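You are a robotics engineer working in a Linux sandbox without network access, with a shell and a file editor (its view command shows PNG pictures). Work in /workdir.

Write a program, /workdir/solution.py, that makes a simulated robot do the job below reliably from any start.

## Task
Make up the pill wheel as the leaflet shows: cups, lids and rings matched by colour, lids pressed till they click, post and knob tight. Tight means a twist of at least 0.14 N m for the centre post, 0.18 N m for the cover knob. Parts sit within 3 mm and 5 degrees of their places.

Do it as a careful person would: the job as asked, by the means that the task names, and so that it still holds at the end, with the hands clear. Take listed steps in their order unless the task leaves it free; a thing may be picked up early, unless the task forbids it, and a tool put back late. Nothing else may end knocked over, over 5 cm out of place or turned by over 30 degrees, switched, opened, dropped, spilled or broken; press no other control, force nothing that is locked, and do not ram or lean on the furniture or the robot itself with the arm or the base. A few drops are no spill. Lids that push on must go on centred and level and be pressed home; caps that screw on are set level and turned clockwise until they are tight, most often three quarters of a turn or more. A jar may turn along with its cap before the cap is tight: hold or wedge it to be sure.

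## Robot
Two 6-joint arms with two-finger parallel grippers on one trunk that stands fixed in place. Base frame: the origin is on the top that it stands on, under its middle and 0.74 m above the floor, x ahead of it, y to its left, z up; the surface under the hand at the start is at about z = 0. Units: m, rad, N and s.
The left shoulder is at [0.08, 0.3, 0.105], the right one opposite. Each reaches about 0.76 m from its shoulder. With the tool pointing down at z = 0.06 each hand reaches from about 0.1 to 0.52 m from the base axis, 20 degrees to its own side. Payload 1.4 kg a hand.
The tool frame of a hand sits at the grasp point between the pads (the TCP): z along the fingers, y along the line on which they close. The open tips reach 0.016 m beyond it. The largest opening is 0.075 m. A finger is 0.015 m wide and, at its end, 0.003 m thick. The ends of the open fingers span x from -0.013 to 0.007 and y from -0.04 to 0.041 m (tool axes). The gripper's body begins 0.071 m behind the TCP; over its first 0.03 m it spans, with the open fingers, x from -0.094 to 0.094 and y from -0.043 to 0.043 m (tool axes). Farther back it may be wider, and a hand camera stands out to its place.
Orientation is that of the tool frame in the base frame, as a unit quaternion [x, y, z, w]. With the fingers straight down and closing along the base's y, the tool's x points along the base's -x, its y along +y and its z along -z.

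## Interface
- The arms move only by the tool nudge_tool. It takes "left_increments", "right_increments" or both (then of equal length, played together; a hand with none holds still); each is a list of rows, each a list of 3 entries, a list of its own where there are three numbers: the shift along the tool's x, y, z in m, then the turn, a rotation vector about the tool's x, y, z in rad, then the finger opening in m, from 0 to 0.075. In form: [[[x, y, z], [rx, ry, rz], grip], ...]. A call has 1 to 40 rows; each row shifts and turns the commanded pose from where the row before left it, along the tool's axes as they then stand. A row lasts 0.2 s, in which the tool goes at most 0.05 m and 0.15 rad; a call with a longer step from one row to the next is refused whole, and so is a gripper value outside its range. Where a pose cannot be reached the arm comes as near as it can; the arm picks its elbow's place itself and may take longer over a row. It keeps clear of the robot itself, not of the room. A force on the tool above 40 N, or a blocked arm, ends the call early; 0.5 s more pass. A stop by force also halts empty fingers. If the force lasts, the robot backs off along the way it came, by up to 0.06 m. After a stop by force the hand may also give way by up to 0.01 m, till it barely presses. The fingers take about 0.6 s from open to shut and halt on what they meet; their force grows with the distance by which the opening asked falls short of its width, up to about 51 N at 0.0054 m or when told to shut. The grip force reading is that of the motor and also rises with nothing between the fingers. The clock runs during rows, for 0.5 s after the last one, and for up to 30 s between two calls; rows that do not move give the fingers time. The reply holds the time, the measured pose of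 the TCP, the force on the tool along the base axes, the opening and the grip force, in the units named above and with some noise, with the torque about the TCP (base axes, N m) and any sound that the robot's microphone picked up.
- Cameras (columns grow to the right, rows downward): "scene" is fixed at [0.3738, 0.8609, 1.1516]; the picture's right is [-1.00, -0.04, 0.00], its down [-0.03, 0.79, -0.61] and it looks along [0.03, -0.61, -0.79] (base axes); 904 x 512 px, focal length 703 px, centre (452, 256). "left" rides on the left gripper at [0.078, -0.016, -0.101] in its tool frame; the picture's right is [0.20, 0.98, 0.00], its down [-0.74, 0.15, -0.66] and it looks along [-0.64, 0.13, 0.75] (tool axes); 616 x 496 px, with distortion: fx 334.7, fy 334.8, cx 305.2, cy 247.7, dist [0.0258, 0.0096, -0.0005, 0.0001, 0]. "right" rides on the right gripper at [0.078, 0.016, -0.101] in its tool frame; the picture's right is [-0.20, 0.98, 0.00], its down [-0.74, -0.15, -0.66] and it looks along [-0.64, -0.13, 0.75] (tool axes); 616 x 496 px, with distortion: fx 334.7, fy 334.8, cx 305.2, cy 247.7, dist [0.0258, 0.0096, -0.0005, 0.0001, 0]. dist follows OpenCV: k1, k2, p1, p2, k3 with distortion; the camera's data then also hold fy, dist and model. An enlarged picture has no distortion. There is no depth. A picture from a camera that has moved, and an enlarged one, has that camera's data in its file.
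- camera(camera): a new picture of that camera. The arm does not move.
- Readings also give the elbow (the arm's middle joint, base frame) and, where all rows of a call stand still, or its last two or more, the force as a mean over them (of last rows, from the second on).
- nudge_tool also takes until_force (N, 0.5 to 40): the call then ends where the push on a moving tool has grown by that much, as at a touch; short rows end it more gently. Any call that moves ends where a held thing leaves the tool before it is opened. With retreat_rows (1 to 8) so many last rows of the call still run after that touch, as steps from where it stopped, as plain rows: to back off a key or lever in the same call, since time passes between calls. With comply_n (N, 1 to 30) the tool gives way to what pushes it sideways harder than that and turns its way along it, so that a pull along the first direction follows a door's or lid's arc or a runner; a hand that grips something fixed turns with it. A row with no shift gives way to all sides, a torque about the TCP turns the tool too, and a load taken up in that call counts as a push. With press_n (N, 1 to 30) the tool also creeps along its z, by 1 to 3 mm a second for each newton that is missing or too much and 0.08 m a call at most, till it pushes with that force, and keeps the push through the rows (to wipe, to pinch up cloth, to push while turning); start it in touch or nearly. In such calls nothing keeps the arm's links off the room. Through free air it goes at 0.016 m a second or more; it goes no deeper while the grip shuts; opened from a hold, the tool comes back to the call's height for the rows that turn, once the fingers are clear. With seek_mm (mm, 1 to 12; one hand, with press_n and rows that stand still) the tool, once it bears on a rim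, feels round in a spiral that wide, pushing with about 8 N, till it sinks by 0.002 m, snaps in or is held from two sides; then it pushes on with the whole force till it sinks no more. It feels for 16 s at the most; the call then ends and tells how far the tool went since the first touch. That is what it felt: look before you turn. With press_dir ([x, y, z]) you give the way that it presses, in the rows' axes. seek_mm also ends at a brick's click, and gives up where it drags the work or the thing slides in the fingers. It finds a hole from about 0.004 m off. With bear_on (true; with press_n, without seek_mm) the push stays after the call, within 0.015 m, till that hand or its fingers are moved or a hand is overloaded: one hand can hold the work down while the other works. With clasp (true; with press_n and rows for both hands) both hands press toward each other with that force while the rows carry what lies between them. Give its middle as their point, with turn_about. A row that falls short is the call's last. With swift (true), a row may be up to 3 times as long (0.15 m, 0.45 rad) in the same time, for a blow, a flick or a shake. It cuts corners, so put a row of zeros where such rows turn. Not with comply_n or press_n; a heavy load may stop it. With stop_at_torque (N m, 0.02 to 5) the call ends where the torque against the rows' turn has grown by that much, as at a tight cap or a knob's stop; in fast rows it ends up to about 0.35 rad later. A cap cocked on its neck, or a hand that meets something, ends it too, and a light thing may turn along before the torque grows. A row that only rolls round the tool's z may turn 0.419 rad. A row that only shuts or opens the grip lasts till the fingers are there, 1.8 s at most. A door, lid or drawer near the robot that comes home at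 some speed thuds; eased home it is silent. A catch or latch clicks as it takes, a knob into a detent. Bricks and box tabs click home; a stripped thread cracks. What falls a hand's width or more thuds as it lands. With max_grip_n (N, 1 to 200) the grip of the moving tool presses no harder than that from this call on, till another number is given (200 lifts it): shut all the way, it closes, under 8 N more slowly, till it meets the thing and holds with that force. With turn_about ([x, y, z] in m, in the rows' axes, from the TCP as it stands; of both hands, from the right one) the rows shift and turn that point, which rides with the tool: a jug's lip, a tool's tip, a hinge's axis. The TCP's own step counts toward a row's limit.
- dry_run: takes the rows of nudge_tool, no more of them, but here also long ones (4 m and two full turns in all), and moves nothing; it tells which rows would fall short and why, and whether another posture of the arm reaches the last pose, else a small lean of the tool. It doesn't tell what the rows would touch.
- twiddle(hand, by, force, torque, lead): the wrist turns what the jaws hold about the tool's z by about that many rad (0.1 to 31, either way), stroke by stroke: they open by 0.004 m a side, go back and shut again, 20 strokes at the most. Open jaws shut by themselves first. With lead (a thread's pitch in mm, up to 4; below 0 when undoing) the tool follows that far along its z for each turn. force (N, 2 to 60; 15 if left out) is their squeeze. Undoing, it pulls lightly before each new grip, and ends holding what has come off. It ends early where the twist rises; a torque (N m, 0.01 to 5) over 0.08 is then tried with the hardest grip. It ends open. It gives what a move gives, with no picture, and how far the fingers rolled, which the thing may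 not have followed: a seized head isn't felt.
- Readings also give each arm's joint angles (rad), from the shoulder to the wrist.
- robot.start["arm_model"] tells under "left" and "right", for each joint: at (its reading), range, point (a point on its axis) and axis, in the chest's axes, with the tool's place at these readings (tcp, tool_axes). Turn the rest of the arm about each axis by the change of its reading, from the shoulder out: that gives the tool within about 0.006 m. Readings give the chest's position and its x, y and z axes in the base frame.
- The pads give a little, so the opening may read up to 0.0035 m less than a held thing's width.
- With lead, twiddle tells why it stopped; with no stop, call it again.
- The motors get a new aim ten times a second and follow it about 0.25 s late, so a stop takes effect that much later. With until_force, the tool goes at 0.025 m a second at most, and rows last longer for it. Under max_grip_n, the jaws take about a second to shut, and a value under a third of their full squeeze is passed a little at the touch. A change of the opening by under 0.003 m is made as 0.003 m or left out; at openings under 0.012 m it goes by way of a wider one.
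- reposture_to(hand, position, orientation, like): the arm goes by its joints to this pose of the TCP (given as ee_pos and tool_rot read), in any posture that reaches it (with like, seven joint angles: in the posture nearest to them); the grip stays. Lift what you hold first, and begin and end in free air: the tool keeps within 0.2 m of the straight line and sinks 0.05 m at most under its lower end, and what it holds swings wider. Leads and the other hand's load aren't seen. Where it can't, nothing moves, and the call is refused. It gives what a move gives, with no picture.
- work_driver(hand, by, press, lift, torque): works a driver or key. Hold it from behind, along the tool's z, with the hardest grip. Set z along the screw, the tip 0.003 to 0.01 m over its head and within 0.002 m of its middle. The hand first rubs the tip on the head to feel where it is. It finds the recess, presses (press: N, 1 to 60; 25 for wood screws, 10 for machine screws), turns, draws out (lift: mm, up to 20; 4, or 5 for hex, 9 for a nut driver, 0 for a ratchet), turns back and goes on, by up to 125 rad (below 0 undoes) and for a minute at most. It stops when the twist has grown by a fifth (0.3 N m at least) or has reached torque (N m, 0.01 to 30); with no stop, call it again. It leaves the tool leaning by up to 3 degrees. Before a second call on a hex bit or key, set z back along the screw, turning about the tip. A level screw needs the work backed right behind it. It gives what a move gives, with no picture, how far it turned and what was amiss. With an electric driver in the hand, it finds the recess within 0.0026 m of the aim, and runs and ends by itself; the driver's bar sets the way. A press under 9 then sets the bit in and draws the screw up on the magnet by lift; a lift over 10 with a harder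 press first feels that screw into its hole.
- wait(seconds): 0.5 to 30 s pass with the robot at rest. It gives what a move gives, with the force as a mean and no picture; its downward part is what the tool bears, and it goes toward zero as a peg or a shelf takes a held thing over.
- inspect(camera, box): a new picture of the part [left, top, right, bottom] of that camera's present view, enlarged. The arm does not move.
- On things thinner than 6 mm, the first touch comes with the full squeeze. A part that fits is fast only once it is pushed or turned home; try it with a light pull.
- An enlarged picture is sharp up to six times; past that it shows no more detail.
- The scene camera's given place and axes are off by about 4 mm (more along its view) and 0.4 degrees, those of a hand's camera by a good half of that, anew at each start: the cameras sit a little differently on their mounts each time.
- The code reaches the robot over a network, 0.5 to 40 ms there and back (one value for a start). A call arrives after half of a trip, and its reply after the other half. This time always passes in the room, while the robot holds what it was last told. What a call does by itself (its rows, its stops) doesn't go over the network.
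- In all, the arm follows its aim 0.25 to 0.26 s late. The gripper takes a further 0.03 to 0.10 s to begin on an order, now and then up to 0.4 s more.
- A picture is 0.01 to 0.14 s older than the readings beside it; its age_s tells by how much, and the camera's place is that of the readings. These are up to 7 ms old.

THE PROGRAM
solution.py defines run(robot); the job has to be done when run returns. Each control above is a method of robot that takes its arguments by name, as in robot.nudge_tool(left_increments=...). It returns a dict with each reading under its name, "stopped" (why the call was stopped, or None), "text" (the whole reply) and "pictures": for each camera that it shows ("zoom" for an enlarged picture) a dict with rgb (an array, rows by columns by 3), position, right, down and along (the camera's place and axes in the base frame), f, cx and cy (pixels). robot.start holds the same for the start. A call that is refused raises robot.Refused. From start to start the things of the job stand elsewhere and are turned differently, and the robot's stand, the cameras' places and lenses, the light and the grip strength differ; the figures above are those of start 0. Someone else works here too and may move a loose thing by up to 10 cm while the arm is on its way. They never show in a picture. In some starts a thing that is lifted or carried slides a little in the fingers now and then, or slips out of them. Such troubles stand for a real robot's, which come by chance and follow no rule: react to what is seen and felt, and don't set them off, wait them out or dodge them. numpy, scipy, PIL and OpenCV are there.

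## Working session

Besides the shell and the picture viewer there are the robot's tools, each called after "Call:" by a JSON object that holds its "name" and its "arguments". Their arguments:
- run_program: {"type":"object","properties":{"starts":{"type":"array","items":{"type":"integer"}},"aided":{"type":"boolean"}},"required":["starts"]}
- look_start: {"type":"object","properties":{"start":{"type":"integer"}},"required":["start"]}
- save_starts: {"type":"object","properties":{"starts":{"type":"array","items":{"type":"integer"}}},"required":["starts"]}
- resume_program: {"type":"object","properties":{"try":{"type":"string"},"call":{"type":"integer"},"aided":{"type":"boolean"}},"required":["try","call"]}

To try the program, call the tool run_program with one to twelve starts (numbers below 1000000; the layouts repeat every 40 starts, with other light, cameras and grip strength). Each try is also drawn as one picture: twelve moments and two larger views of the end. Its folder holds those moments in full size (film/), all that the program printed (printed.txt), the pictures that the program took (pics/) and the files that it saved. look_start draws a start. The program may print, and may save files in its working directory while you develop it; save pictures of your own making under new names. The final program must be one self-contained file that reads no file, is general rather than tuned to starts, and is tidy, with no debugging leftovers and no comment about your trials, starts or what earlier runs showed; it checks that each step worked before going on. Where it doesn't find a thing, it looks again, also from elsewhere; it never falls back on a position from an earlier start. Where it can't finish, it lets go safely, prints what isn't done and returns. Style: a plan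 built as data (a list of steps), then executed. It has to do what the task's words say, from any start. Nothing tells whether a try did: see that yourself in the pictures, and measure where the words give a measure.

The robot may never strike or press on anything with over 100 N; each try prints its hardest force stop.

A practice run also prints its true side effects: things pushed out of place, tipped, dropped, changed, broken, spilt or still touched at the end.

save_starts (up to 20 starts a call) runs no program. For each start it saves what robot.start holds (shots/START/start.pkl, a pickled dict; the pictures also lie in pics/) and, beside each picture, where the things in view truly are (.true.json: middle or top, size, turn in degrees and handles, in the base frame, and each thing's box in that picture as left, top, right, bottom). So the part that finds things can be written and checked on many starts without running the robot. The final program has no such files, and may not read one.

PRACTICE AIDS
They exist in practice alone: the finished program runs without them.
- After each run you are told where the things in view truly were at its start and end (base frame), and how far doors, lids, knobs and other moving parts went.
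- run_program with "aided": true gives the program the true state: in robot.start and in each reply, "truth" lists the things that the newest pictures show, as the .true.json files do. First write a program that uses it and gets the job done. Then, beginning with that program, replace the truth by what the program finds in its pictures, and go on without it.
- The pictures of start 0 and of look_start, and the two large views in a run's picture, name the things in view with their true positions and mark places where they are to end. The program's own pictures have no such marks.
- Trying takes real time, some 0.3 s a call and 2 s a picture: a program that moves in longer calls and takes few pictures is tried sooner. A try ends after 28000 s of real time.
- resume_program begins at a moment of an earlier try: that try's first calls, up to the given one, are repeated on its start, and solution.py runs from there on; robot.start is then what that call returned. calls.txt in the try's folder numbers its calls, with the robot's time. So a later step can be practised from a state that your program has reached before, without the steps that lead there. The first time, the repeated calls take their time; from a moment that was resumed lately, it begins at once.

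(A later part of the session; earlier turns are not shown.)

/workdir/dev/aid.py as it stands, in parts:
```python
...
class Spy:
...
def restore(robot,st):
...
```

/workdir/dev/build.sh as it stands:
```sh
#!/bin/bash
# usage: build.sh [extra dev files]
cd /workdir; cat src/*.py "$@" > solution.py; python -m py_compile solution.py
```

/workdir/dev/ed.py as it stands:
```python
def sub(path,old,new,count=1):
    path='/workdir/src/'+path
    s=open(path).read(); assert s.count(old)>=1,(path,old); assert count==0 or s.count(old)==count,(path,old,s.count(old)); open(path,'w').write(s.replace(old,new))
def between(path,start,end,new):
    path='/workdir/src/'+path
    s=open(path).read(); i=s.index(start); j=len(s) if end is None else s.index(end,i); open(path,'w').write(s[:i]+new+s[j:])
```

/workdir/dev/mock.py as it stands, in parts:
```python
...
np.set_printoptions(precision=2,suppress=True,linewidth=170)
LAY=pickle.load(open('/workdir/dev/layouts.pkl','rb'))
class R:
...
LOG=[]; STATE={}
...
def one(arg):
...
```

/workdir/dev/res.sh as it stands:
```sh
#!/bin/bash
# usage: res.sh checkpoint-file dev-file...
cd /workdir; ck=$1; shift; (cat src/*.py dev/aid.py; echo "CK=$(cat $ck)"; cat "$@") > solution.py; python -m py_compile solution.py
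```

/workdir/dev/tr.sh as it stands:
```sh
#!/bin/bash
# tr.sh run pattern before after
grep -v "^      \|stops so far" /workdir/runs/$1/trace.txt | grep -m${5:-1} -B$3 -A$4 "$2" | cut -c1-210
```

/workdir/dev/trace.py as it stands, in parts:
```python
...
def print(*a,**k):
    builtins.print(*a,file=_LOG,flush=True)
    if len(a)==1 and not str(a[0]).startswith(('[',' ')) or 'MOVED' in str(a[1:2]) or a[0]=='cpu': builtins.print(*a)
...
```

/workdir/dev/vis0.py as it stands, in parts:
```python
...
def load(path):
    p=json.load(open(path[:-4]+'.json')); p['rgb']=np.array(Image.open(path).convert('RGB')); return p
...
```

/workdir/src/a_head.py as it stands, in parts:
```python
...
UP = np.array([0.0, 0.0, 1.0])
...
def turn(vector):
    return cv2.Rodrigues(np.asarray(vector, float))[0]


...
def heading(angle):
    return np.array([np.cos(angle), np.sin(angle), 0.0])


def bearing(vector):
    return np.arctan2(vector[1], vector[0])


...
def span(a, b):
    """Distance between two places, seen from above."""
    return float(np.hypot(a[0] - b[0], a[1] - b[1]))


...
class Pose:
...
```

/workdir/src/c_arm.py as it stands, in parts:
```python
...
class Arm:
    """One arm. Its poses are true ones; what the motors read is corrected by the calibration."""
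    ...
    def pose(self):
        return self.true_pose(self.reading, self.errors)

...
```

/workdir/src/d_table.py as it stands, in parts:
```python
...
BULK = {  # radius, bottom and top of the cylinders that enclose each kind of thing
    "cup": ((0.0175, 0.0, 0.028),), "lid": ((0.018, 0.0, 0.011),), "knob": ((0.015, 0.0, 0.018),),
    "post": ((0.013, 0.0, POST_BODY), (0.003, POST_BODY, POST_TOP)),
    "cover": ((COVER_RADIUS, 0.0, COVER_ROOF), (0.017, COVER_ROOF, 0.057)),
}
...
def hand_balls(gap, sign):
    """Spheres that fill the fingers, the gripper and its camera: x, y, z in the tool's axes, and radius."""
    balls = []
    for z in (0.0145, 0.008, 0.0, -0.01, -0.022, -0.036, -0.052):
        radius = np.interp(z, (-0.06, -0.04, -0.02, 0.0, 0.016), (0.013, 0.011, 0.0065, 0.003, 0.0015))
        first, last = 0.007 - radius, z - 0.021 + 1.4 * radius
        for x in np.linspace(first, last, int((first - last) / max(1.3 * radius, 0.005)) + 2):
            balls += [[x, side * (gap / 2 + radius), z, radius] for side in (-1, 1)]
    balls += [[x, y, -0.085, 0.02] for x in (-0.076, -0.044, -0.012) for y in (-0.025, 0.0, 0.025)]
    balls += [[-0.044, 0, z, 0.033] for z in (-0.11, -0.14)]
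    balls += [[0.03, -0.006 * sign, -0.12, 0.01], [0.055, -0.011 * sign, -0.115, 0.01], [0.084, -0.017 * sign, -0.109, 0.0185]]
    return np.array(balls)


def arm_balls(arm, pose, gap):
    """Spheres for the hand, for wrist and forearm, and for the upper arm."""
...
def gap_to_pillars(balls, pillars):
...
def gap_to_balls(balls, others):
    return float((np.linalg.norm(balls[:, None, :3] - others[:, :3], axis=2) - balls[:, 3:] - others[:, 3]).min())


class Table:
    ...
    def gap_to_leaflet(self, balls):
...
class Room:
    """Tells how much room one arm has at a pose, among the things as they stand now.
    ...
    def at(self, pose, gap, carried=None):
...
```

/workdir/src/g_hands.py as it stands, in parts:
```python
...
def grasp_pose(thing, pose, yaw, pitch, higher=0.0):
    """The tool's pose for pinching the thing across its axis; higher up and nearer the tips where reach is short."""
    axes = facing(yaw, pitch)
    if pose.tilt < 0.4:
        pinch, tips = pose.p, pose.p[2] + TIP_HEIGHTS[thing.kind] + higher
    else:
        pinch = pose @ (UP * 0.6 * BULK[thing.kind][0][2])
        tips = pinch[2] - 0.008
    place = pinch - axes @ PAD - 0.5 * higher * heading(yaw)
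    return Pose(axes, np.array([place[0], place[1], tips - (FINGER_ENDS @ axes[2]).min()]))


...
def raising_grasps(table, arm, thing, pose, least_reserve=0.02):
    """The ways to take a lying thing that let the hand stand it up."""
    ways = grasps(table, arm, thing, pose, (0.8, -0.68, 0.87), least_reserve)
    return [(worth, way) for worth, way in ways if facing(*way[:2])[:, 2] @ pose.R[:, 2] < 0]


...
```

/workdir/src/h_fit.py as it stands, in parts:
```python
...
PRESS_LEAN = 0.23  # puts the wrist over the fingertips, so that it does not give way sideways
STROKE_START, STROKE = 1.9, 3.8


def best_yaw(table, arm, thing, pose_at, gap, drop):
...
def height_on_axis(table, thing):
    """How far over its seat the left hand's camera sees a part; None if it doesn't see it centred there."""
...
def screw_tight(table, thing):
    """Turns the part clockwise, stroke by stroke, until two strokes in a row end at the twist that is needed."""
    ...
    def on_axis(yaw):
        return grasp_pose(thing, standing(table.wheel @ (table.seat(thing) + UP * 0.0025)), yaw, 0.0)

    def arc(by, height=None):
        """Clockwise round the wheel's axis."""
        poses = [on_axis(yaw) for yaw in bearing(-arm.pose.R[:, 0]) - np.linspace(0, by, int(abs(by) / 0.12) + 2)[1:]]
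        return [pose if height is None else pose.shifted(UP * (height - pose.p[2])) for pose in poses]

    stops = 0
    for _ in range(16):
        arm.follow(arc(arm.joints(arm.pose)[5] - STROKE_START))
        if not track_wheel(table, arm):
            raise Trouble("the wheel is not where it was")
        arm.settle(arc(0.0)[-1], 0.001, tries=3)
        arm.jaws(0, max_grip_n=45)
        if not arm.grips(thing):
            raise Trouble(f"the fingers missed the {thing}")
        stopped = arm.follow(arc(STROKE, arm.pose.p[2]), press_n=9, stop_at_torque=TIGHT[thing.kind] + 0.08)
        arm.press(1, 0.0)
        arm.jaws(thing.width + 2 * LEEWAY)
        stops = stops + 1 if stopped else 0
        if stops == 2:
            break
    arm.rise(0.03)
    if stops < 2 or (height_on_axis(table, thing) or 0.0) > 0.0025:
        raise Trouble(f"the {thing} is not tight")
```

View /workdir/runs/036_start0/side.png

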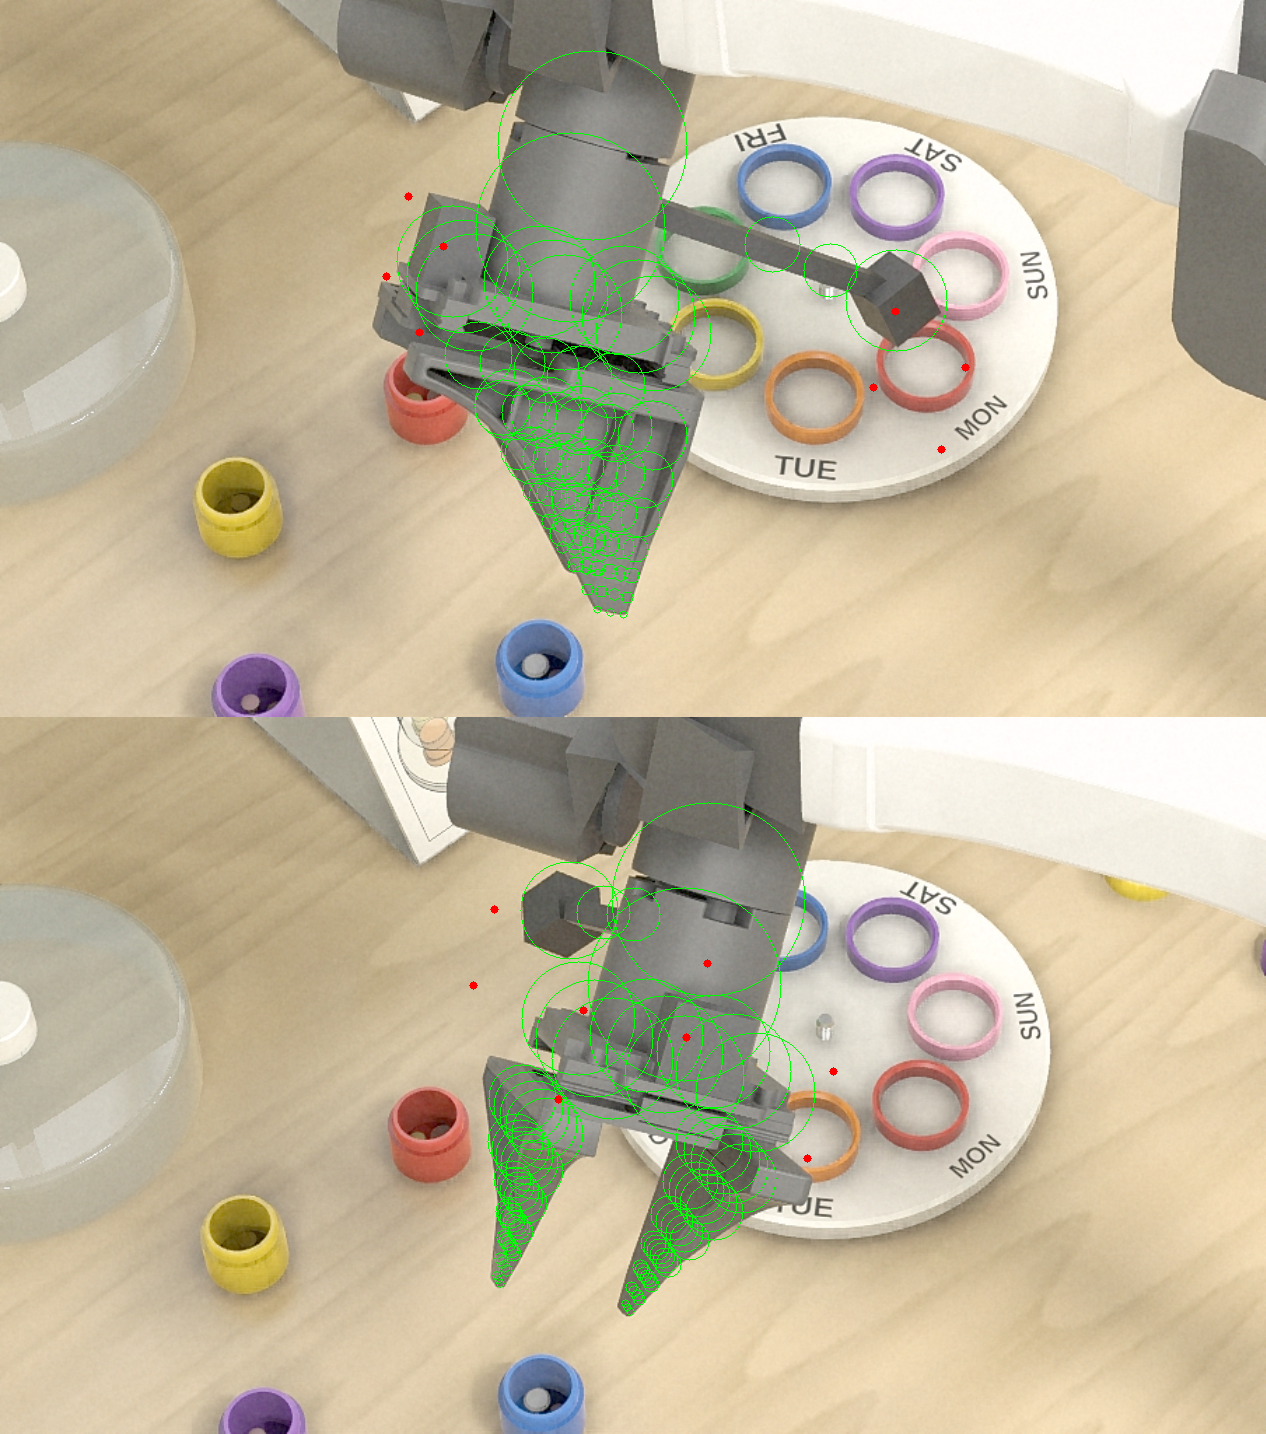

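```bash
cd /workdir && cat > /tmp/e.py <<'EOF'
import sys; sys.path.insert(0,'/workdir/dev')
from ed import *
sub('d_table.py','''    balls += [[x, y, -0.085, 0.02]''','''    balls += [[x, side * (gap / 2 + y), -0.06, 0.011] for x in (-0.087, -0.068, -0.003) for y in (0.008, 0.022) for side in (-1, 1)]
    balls += [[x, y, -0.085, 0.02]''')
sub('g_hands.py','(0.8, -0.68, 0.87)','(0.83, 0.78, 0.88, -0.6)')
sub('g_hands.py','UP * 0.6 * BULK','UP * 0.7 * BULK')
EOF
python /tmp/e.py; OMP_NUM_THREADS=1 timeout 575 python dev/mock.py plain > /tmp/mock.txt; grep -c " ok " /tmp/mock.txt; grep "FAIL\|\[" /tmp/mock.txt | cut -c1-250; grep -o "grepos:[^ ]*" /tmp/mock.txt | tr '\n' ' '; grep -o "clear=[^ ]*" /tmp/mock.txt | tr '\n' ' '
```

```text
40
grepos:l48/16 grepos:l45/7 grepos:r45/4 grepos:r-34/8 grepos:l45/7 clear=15 clear=17 clear=16 clear=-1 clear=16 clear=16 clear=17 clear=16 clear=0 clear=12 clear=14 clear=17 clear=16 clear=17 clear=16 clear=15 clear=17 clear=17 clear=16 clear=16 clear=15 clear=16 clear=15 clear=16 clear=17 clear=16 clear=17 clear=16 clear=17 clear=15 clear=17 clear=16 clear=9 clear=17 clear=11 clear=16 clear=12 clear=16 clear=17 clear=16 
```

```bash
cd /workdir && grep "^ [38] " /tmp/mock.txt; cat > /tmp/t.py <<'EOF'
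import sys; sys.argv=['x']; __name__='m'
exec(open('/workdir/dev/mock.py').read())
_go2=go
def go(table,arm,goal):
    STATE['clear']=1; p0=arm.pose; _go2(table,arm,goal)
    if STATE['clear']<0.008:
        room=Room(table,arm,right_now=True); car=None if arm.load is None else arm.hold@arm.load.shell
        sys.stderr.write(f"{arm.side} {arm.load} {sys._getframe(2).f_code.co_name} {LOG[-1]} clear {STATE['clear']*1000:.0f} start {room.at(p0,arm.gap,car)*1000:.0f} {p0.p} end {room.at(arm.pose,arm.gap,car)*1000:.0f} {arm.pose.p} gap {arm.gap}\n")
        for P in (p0,arm.pose):
            hand,fore,upper=arm_balls(arm,P,arm.gap); m=np.vstack([hand,fore])
            sys.stderr.write(f"   pil {gap_to_pillars(m,room.pillars):.3f} balls {gap_to_balls(np.vstack([m,upper]),room.balls):.3f} self {gap_to_balls(np.vstack([hand,fore[:2]]),upper)-0.025:.3f} leaf {table.gap_to_leaflet(m):.3f}\n")
for n in (3,8): one((n,'plain'))
EOF
OMP_NUM_THREADS=1 python /tmp/t.py
```

```text
 3 ok   r=0.34 takes=27 rows=2799 dry=133 clear=-1 tilt=11 lim=0 59s blulid:r-14/8 
 8 ok   r=0.35 takes=27 rows=2507 dry=133 clear=0 tilt=11 lim=0 30s oracup:l-14/7 right None take blulid:r-14/8 clear -1 start 58 [ 0.08 -0.55  0.14] end 6 [-0.04 -0.26  0.06] gap 0.0566
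   pil 0.135 balls 0.269 self 0.058 leaf 0.065
   pil 0.033 balls 0.093 self 0.006 leaf 0.249
left None take oracup:l-14/7 clear 0 start 18 [0.36 0.12 0.08] end 9 [0.16 0.33 0.07] gap 0.048799999999999996
   pil 0.018 balls 0.241 self 0.170 leaf 0.229
   pil 0.031 balls 0.227 self 0.009 leaf 0.414
```

```bash
cd /workdir && cat > /tmp/e.py <<'EOF'
import sys; sys.path.insert(0,'/workdir/dev')
from ed import *
between('h_fit.py','    def arc(by, height=None):','    stops = 0','''    def arc(by):
        """Clockwise round the wheel's axis."""
        return [on_axis(yaw) for yaw in bearing(-arm.pose.R[:, 0]) - np.linspace(0, by, int(abs(by) / 0.12) + 2)[1:]]

    def stroke():
        """The push that holds the wheel still bends the arm up, so the hand leans against that."""
        lean = turn(np.cross(UP, table.wheel.p - arm.root) * STROKE_BEND)
        return [Pose(lean @ pose.R, np.append(pose.p[:2], arm.pose.p[2])) for pose in arc(STROKE)]

''')
sub('h_fit.py','arc(STROKE, arm.pose.p[2])','stroke()')
sub('h_fit.py','STROKE_START, STROKE = 1.9, 3.8\n','STROKE_START, STROKE = 1.9, 3.8\nSTROKE_BEND = 0.06  # rad for a metre of reach\n')
EOF
python /tmp/e.py; cat > dev/x_screw.py <<'EOF'
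_follow=Arm.follow
def _f(self,path,**o):
    z=self.pose.p[2]; r=_follow(self,path,**o)
    if 'stop_at_torque' in o:
        out=heading(bearing(T.wheel.p-self.root)); print('z %.1f -> %.1f'%((z-T.wheel.p[2])*1000,(self.pose.p[2]-T.wheel.p[2])*1000),'off %.1f'%(span(self.pose.p,T.wheel.p)*1000),'wheel %.1f'%np.degrees(bearing(T.wheel.R[:,0])),T.wheel.p[:2]*1000,'lean out %.3f side %.3f'%(self.pose.R[:,2]@out,self.pose.R[:,2]@np.cross(UP,out)),r)
    return r
Arm.follow=_f
def run(robot):
    global T
    robot=Spy(robot); T=table=restore(robot,CK); screw_tight(table,table.post); print(height_on_axis(table,table.post))
EOF
dev/res.sh runs/035_start2000/ck_post.txt dev/x_screw.py; cut -c1-20 runs/035_start2000/ck_post.txt runs/035_start2004/ck_post.txt runs/035_start2009/ck_post.txt
```

```text
{'n': 273, 'ground':
{'n': 196, 'ground':
{'n': 299, 'ground':
```

Call:
{"name": "resume_program", "arguments": {"try": "035_start2000", "call": 273, "aided": true}}

```text
start 2000: the program ran to its end; ended at 391 s after 72 calls; force stops 0; side effects: none; picture: runs/037_start2000/film.png
truly, at the start (base frame, m): pill wheel base middle [0.361, 0.046, 0.013], turned -134.0 degrees; red pill cup middle [0.532, 0.105, 0.014], turned -10.0 degrees; orange pill cup middle [0.333, 0.292, 0.014], turned -5.0 degrees; yellow pill cup middle [0.605, 0.163, 0.014], turned 164.0 degrees; green pill cup middle [0.633, 0.308, 0.014], turned 148.0 degrees; blue pill cup middle [0.474, 0.235, 0.014], turned -65.0 degrees; purple pill cup middle [0.585, 0.255, 0.014], turned 137.0 degrees; pink pill cup middle [0.457, 0.307, 0.014], turned -65.0 degrees; clear cover middle [0.72, 0.077, 0.029], turned -127.0 degrees; red cup lid middle [0.125, -0.125, 0.006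], turned 78.0 degrees; orange cup lid middle [0.232, -0.157, 0.006], turned -112.0 degrees; yellow cup lid middle [0.215, -0.062, 0.006], turned -154.0 degrees; green cup lid middle [0.179, -0.199, 0.006], turned 177.0 degrees; blue cup lid middle [0.001, -0.113, 0.006], turned -1.0 degrees; pink cup lid middle [0.27, -0.096, 0.006], turned -39.0 degrees; centre post middle [0.436, -0.104, 0.013], turned 63.0 degrees
truly, at the end (base frame, m): pill wheel base middle [0.363, 0.047, 0.013], turned -138.0 degrees; red pill cup middle [0.532, 0.105, 0.014], turned -10.0 degrees; orange pill cup middle [0.333, 0.292, 0.014], turned -5.0 degrees; yellow pill cup middle [0.605, 0.163, 0.014], turned 164.0 degrees; blue pill cup middle [0.474, 0.235, 0.014], turned -65.0 degrees; purple pill cup middle [0.585, 0.255, 0.014], turned 137.0 degrees; pink pill cup middle [0.457, 0.307, 0.014], turned -65.0 degrees; clear cover middle [0.72, 0.077, 0.029], turned -127.0 degrees; red cup lid middle [0.125, -0.125, 0.006], turned 78.0 degrees; orange cup lid middle [0.232, -0.157, 0.006], turned -112.0 degrees; yellow cup lid middle [0.215, -0.062, 0.006], turned -154.0 degrees; green cup lid middle [0.179, -0.199, 0.006], turned 177.0 degrees; blue cup lid middle [0.001, -0.113, 0.006], turned -1.0 degrees; pink cup lid middle [0.27, -0.096, 0.006], turned -39.0 degrees; centre post middle [0.363, 0.047, 0.048], turned 86.0 degrees; cover knob middle [0.32, -0.161, 0.009], turned 34.0 degrees
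z 55.1 -> 52.8 off 1.6 wheel 136.2 [371.64  48.51] lean out 0.003 side 0.001 False
z 56.5 -> 53.9 off 0.2 wheel 136.6 [371.45  48.23] lean out -0.000 side 0.010 False
z 56.2 -> 54.0 off 1.4 wheel 136.3 [372.07  48.97] lean out 0.001 side -0.005 False
z 55.9 -> 53.4 off 1.0 wheel 136.1 [372.16  49.05] lean out 0.005 side 0.007 False
z 54.4 -> 51.5 off 0.3 wheel 136.0 [372.63  48.87] lean out 0.007 side 0.006 False
z 56.3 -> 53.8 off 1.0 wheel 135.6 [372.39  48.71] lean out 0.003 side 0.007 False
z 54.8 -> 55.5 off 4.3 wheel 135.6 [372.47  48.98] lean out 0.013 side -0.010 True
z 54.9 -> 54.8 off 4.0 wheel 139.7 [369.6   50.04] lean out -0.002 side 0.001 True
-0.0012155309811010435
```

```bash
cd /workdir && dev/res.sh runs/035_start2009/ck_post.txt dev/x_screw.py; dev/tr.sh 035_start2001 "post is not where" 5 10; echo; dev/tr.sh 035_start2009 "lid is not where" 8 10; echo; dev/tr.sh 035_start2006 "has slid" 5 3; dev/tr.sh 035_start2012 "has slid" 5 3
```

```text
[ 115  102.6s] place post
[ 116  102.6s]  examine_post
[ 122  118.8s]    -> post: [405.61  14.95  12.56] truth None -0.6002323850175003 None
[ 123  118.8s]  take left post (-0.0105 0.1500 0.0000)
[ 126  121.2s]     -> pin post shift [ -9.71 -16.08  -0.23] share 0.00 hollow 1.00
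set the post on: the post is not where it was
[ 126  121.2s] recover
[ 127  122.6s]  find_all None
[ 127  122.6s]   search [0.41 0.01 0.01]
[ 131  122.6s]    -> missing []
[ 131  122.6s] place post
[ 132  122.6s]  examine_post
[ 136  127.9s]    -> post: [518.58  59.09  12.9 ] truth None 134.04480862215843 None
[ 137  127.9s]  take left post (5.4811 0.1500 0.0000)
[ 140  129.9s]     -> pin post shift [-0.93 -1.3   0.32] share 0.66 hollow 0.61
[ 151  140.4s]     -> lower gap 10 res 0.17 [[-3,-1,-2],[2,-1,3],[-1,1,-1],[-3,1,-7],[2,0,5],[-3,1,-5],[5,-1,8],[-2,0,-2],[-2,1,-5],[0,0,1],[0,0,1]]

[ 675  757.1s] press_home red lid
[ 675  757.1s]  place red lid
[ 682  765.8s]     heard: snap
[ 682  765.8s]    -> press 16 moved [1.29 0.16 8.17] F [0.7, -0.4, 14.5] yaw 0
[ 687  769.4s]    -> height 1.6 truth [[0.036, 0.047], 0]
[ 687  769.4s] place pink lid
[ 689  769.4s]  take left pink lid (-0.8017 0.0000 0.0000)
[ 692  772.8s]     -> pin pink lid shift [-17.56   8.13  -0.1 ] share 0.00 hollow 1.00
set the pink lid on: the pink lid is not where it was
[ 692  772.8s] recover
[ 693  774.2s]  find_all None
[ 693  774.2s]   search [0.21 0.14 0.  ]
[ 696  774.2s]    -> missing []
[ 696  774.2s] place pink lid
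[ 699  774.2s]  take left pink lid (-0.4018 0.0000 0.0000)
[ 702  779.2s]     -> pin pink lid shift [1.01 0.1  2.13] share 1.00 hollow 0.99
[ 706  783.2s]     -> lower gap 10 res 0.47 [[1,0,2],[0,0,-1],[-1,0,-1],[0,0,1]]
[ 709  786.9s]    -> pink lid: off [  8.26   0.74 -12.41] tilt 0/0 open 0.0352 seen [ 0.16  0.01 -0.29]
[ 709  786.9s]  set_on pink lid

[ 416  525.5s]     -> pin pink cup shift [-0.2   4.2   1.98] share 0.97 hollow 0.39
[ 421  530.2s]     -> lower gap 10 res 0.56 [[0,0,1],[0,0,0],[0,0,0],[0,-1,0],[1,-1,0]]
[ 424  534.1s]    -> pink cup: off [-15.05   3.73 -16.24] tilt 0/0 open 0.0331 seen [ 0.47  0.06 -1.05]
[ 424  534.1s]  set_on pink cup
[ 428  540.4s]     -> hold bad
put the pink cup in its ring: the pink cup has slid in the fingers
[ 428  540.4s] recover
[ 430  542.7s]  set_down left P[0. 0. 0.]t0
[ 438  555.9s] place pink cup
[ 444  535.8s]     -> pin purple cup shift [1.56 2.53 0.24] share 0.95 hollow 0.36
[ 449  540.7s]     -> lower gap 10 res 0.41 [[0,1,2],[0,0,0],[0,0,1],[0,0,-1],[0,0,-1]]
[ 452  544.3s]    -> purple cup: off [-1.77  6.78 -5.85] tilt 0/2 open 0.0333 seen [ 0.09  0.11 -0.06]
[ 452  544.3s]  set_on purple cup
[ 456  549.0s]     -> hold bad
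put the purple cup in its ring: the purple cup has slid in the fingers
[ 456  549.0s] recover
[ 458  551.2s]  set_down left P[0. 0. 0.]t0
[ 468  565.9s] place purple cup
```

Call:
{"name": "resume_program", "arguments": {"try": "035_start2009", "call": 299, "aided": true}}

```text
start 2009: the program ran to its end; ended at 474 s after 75 calls; force stops 0; side effects: none; picture: runs/038_start2009/film.png
truly, at the start (base frame, m): pill wheel base middle [0.334, 0.341, 0.013], turned 2.0 degrees; red pill cup middle [0.375, 0.5, 0.014], turned 2.0 degrees; orange pill cup middle [0.181, 0.54, 0.014], turned -109.0 degrees; yellow pill cup middle [0.499, 0.715, 0.014], turned -114.0 degrees; green pill cup middle [0.351, 0.672, 0.014], turned 169.0 degrees; blue pill cup middle [0.316, 0.533, 0.014], turned 93.0 degrees; purple pill cup middle [0.385, 0.597, 0.014], turned -2.0 degrees; pink pill cup middle [0.193, 0.667, 0.014], turned -9.0 degrees; clear cover middle [0.579, 0.541, 0.029], turned -124.0 degrees; red cup lid middle [0.204, 0.144, 0.006], turned 68.0 degrees; orange cup lid middle [0.357, 0.099, 0.006], turned 120.0 degrees; yellow cup lid middle [0.162, 0.256, 0.006], turned -68.0 degrees; green cup lid middle [0.386, 0.005, 0.006], turned -84.0 degrees; blue cup lid middle [0.108, -0.016, 0.006], turned 19.0 degrees; purple cup lid middle [0.289, 0.203, 0.006], turned -88.0 degrees; pink cup lid middle [0.376, 0.162, 0.006], turned -91.0 degrees
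truly, at the end (base frame, m): pill wheel base middle [0.333, 0.342, 0.013], turned 0.0 degrees; red pill cup middle [0.375, 0.5, 0.014], turned 2.0 degrees; orange pill cup middle [0.181, 0.54, 0.014], turned -109.0 degrees; green pill cup middle [0.351, 0.672, 0.014], turned 169.0 degrees; blue pill cup middle [0.316, 0.533, 0.014], turned 93.0 degrees; purple pill cup middle [0.385, 0.597, 0.014], turned -2.0 degrees; clear cover middle [0.579, 0.541, 0.029], turned -124.0 degrees; red cup lid middle [0.204, 0.144, 0.006], turned 68.0 degrees; orange cup lid middle [0.357, 0.099, 0.006], turned 120.0 degrees; yellow cup lid middle [0.162, 0.256, 0.006], turned -68.0 degrees; green cup lid middle [0.386, 0.005, 0.006], turned -84.0 degrees; blue cup lid middle [0.108, -0.016, 0.006], turned 19.0 degrees; purple cup lid middle [0.289, 0.203, 0.006], turned -88.0 degrees; pink cup lid middle [0.376, 0.162, 0.006], turned -91.0 degrees; centre post middle [0.333, 0.342, 0.048], turned 114.0 degrees; cover knob middle [0.47, 0.058, 0.009], turned -152.0 degrees
z 54.1 -> 52.4 off 0.4 wheel -88.2 [344.19 340.88] lean out 0.007 side 0.002 False
z 55.1 -> 53.6 off 0.8 wheel -88.0 [344.  341.8] lean out 0.005 side 0.003 False
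z 55.0 -> 53.1 off 0.5 wheel -88.0 [344.34 342.  ] lean out 0.008 side 0.005 False
z 55.7 -> 54.1 off 0.3 wheel -88.0 [344.55 342.24] lean out 0.000 side -0.001 False
z 54.7 -> 53.0 off 0.7 wheel -88.1 [344.18 342.43] lean out 0.005 side 0.006 False
z 56.5 -> 54.9 off 0.9 wheel -88.1 [344.13 342.51] lean out 0.002 side -0.000 False
z 54.2 -> 54.1 off 1.8 wheel -88.2 [344.42 342.49] lean out 0.005 side -0.009 True
z 54.7 -> 54.5 off 2.9 wheel -86.6 [342.94 341.42] lean out -0.001 side 0.003 True
-0.0007203624858846923
```

```bash
cd /workdir && dev/build.sh dev/aid.py dev/trace.py; df -h /workdir | tail -1; du -sh runs; rm -rf runs/0[012]*; du -sh runs
```

```text
/dev/vda        252G  6.5G   75G   8% /
4.4G	runs
2.9G	runs
```

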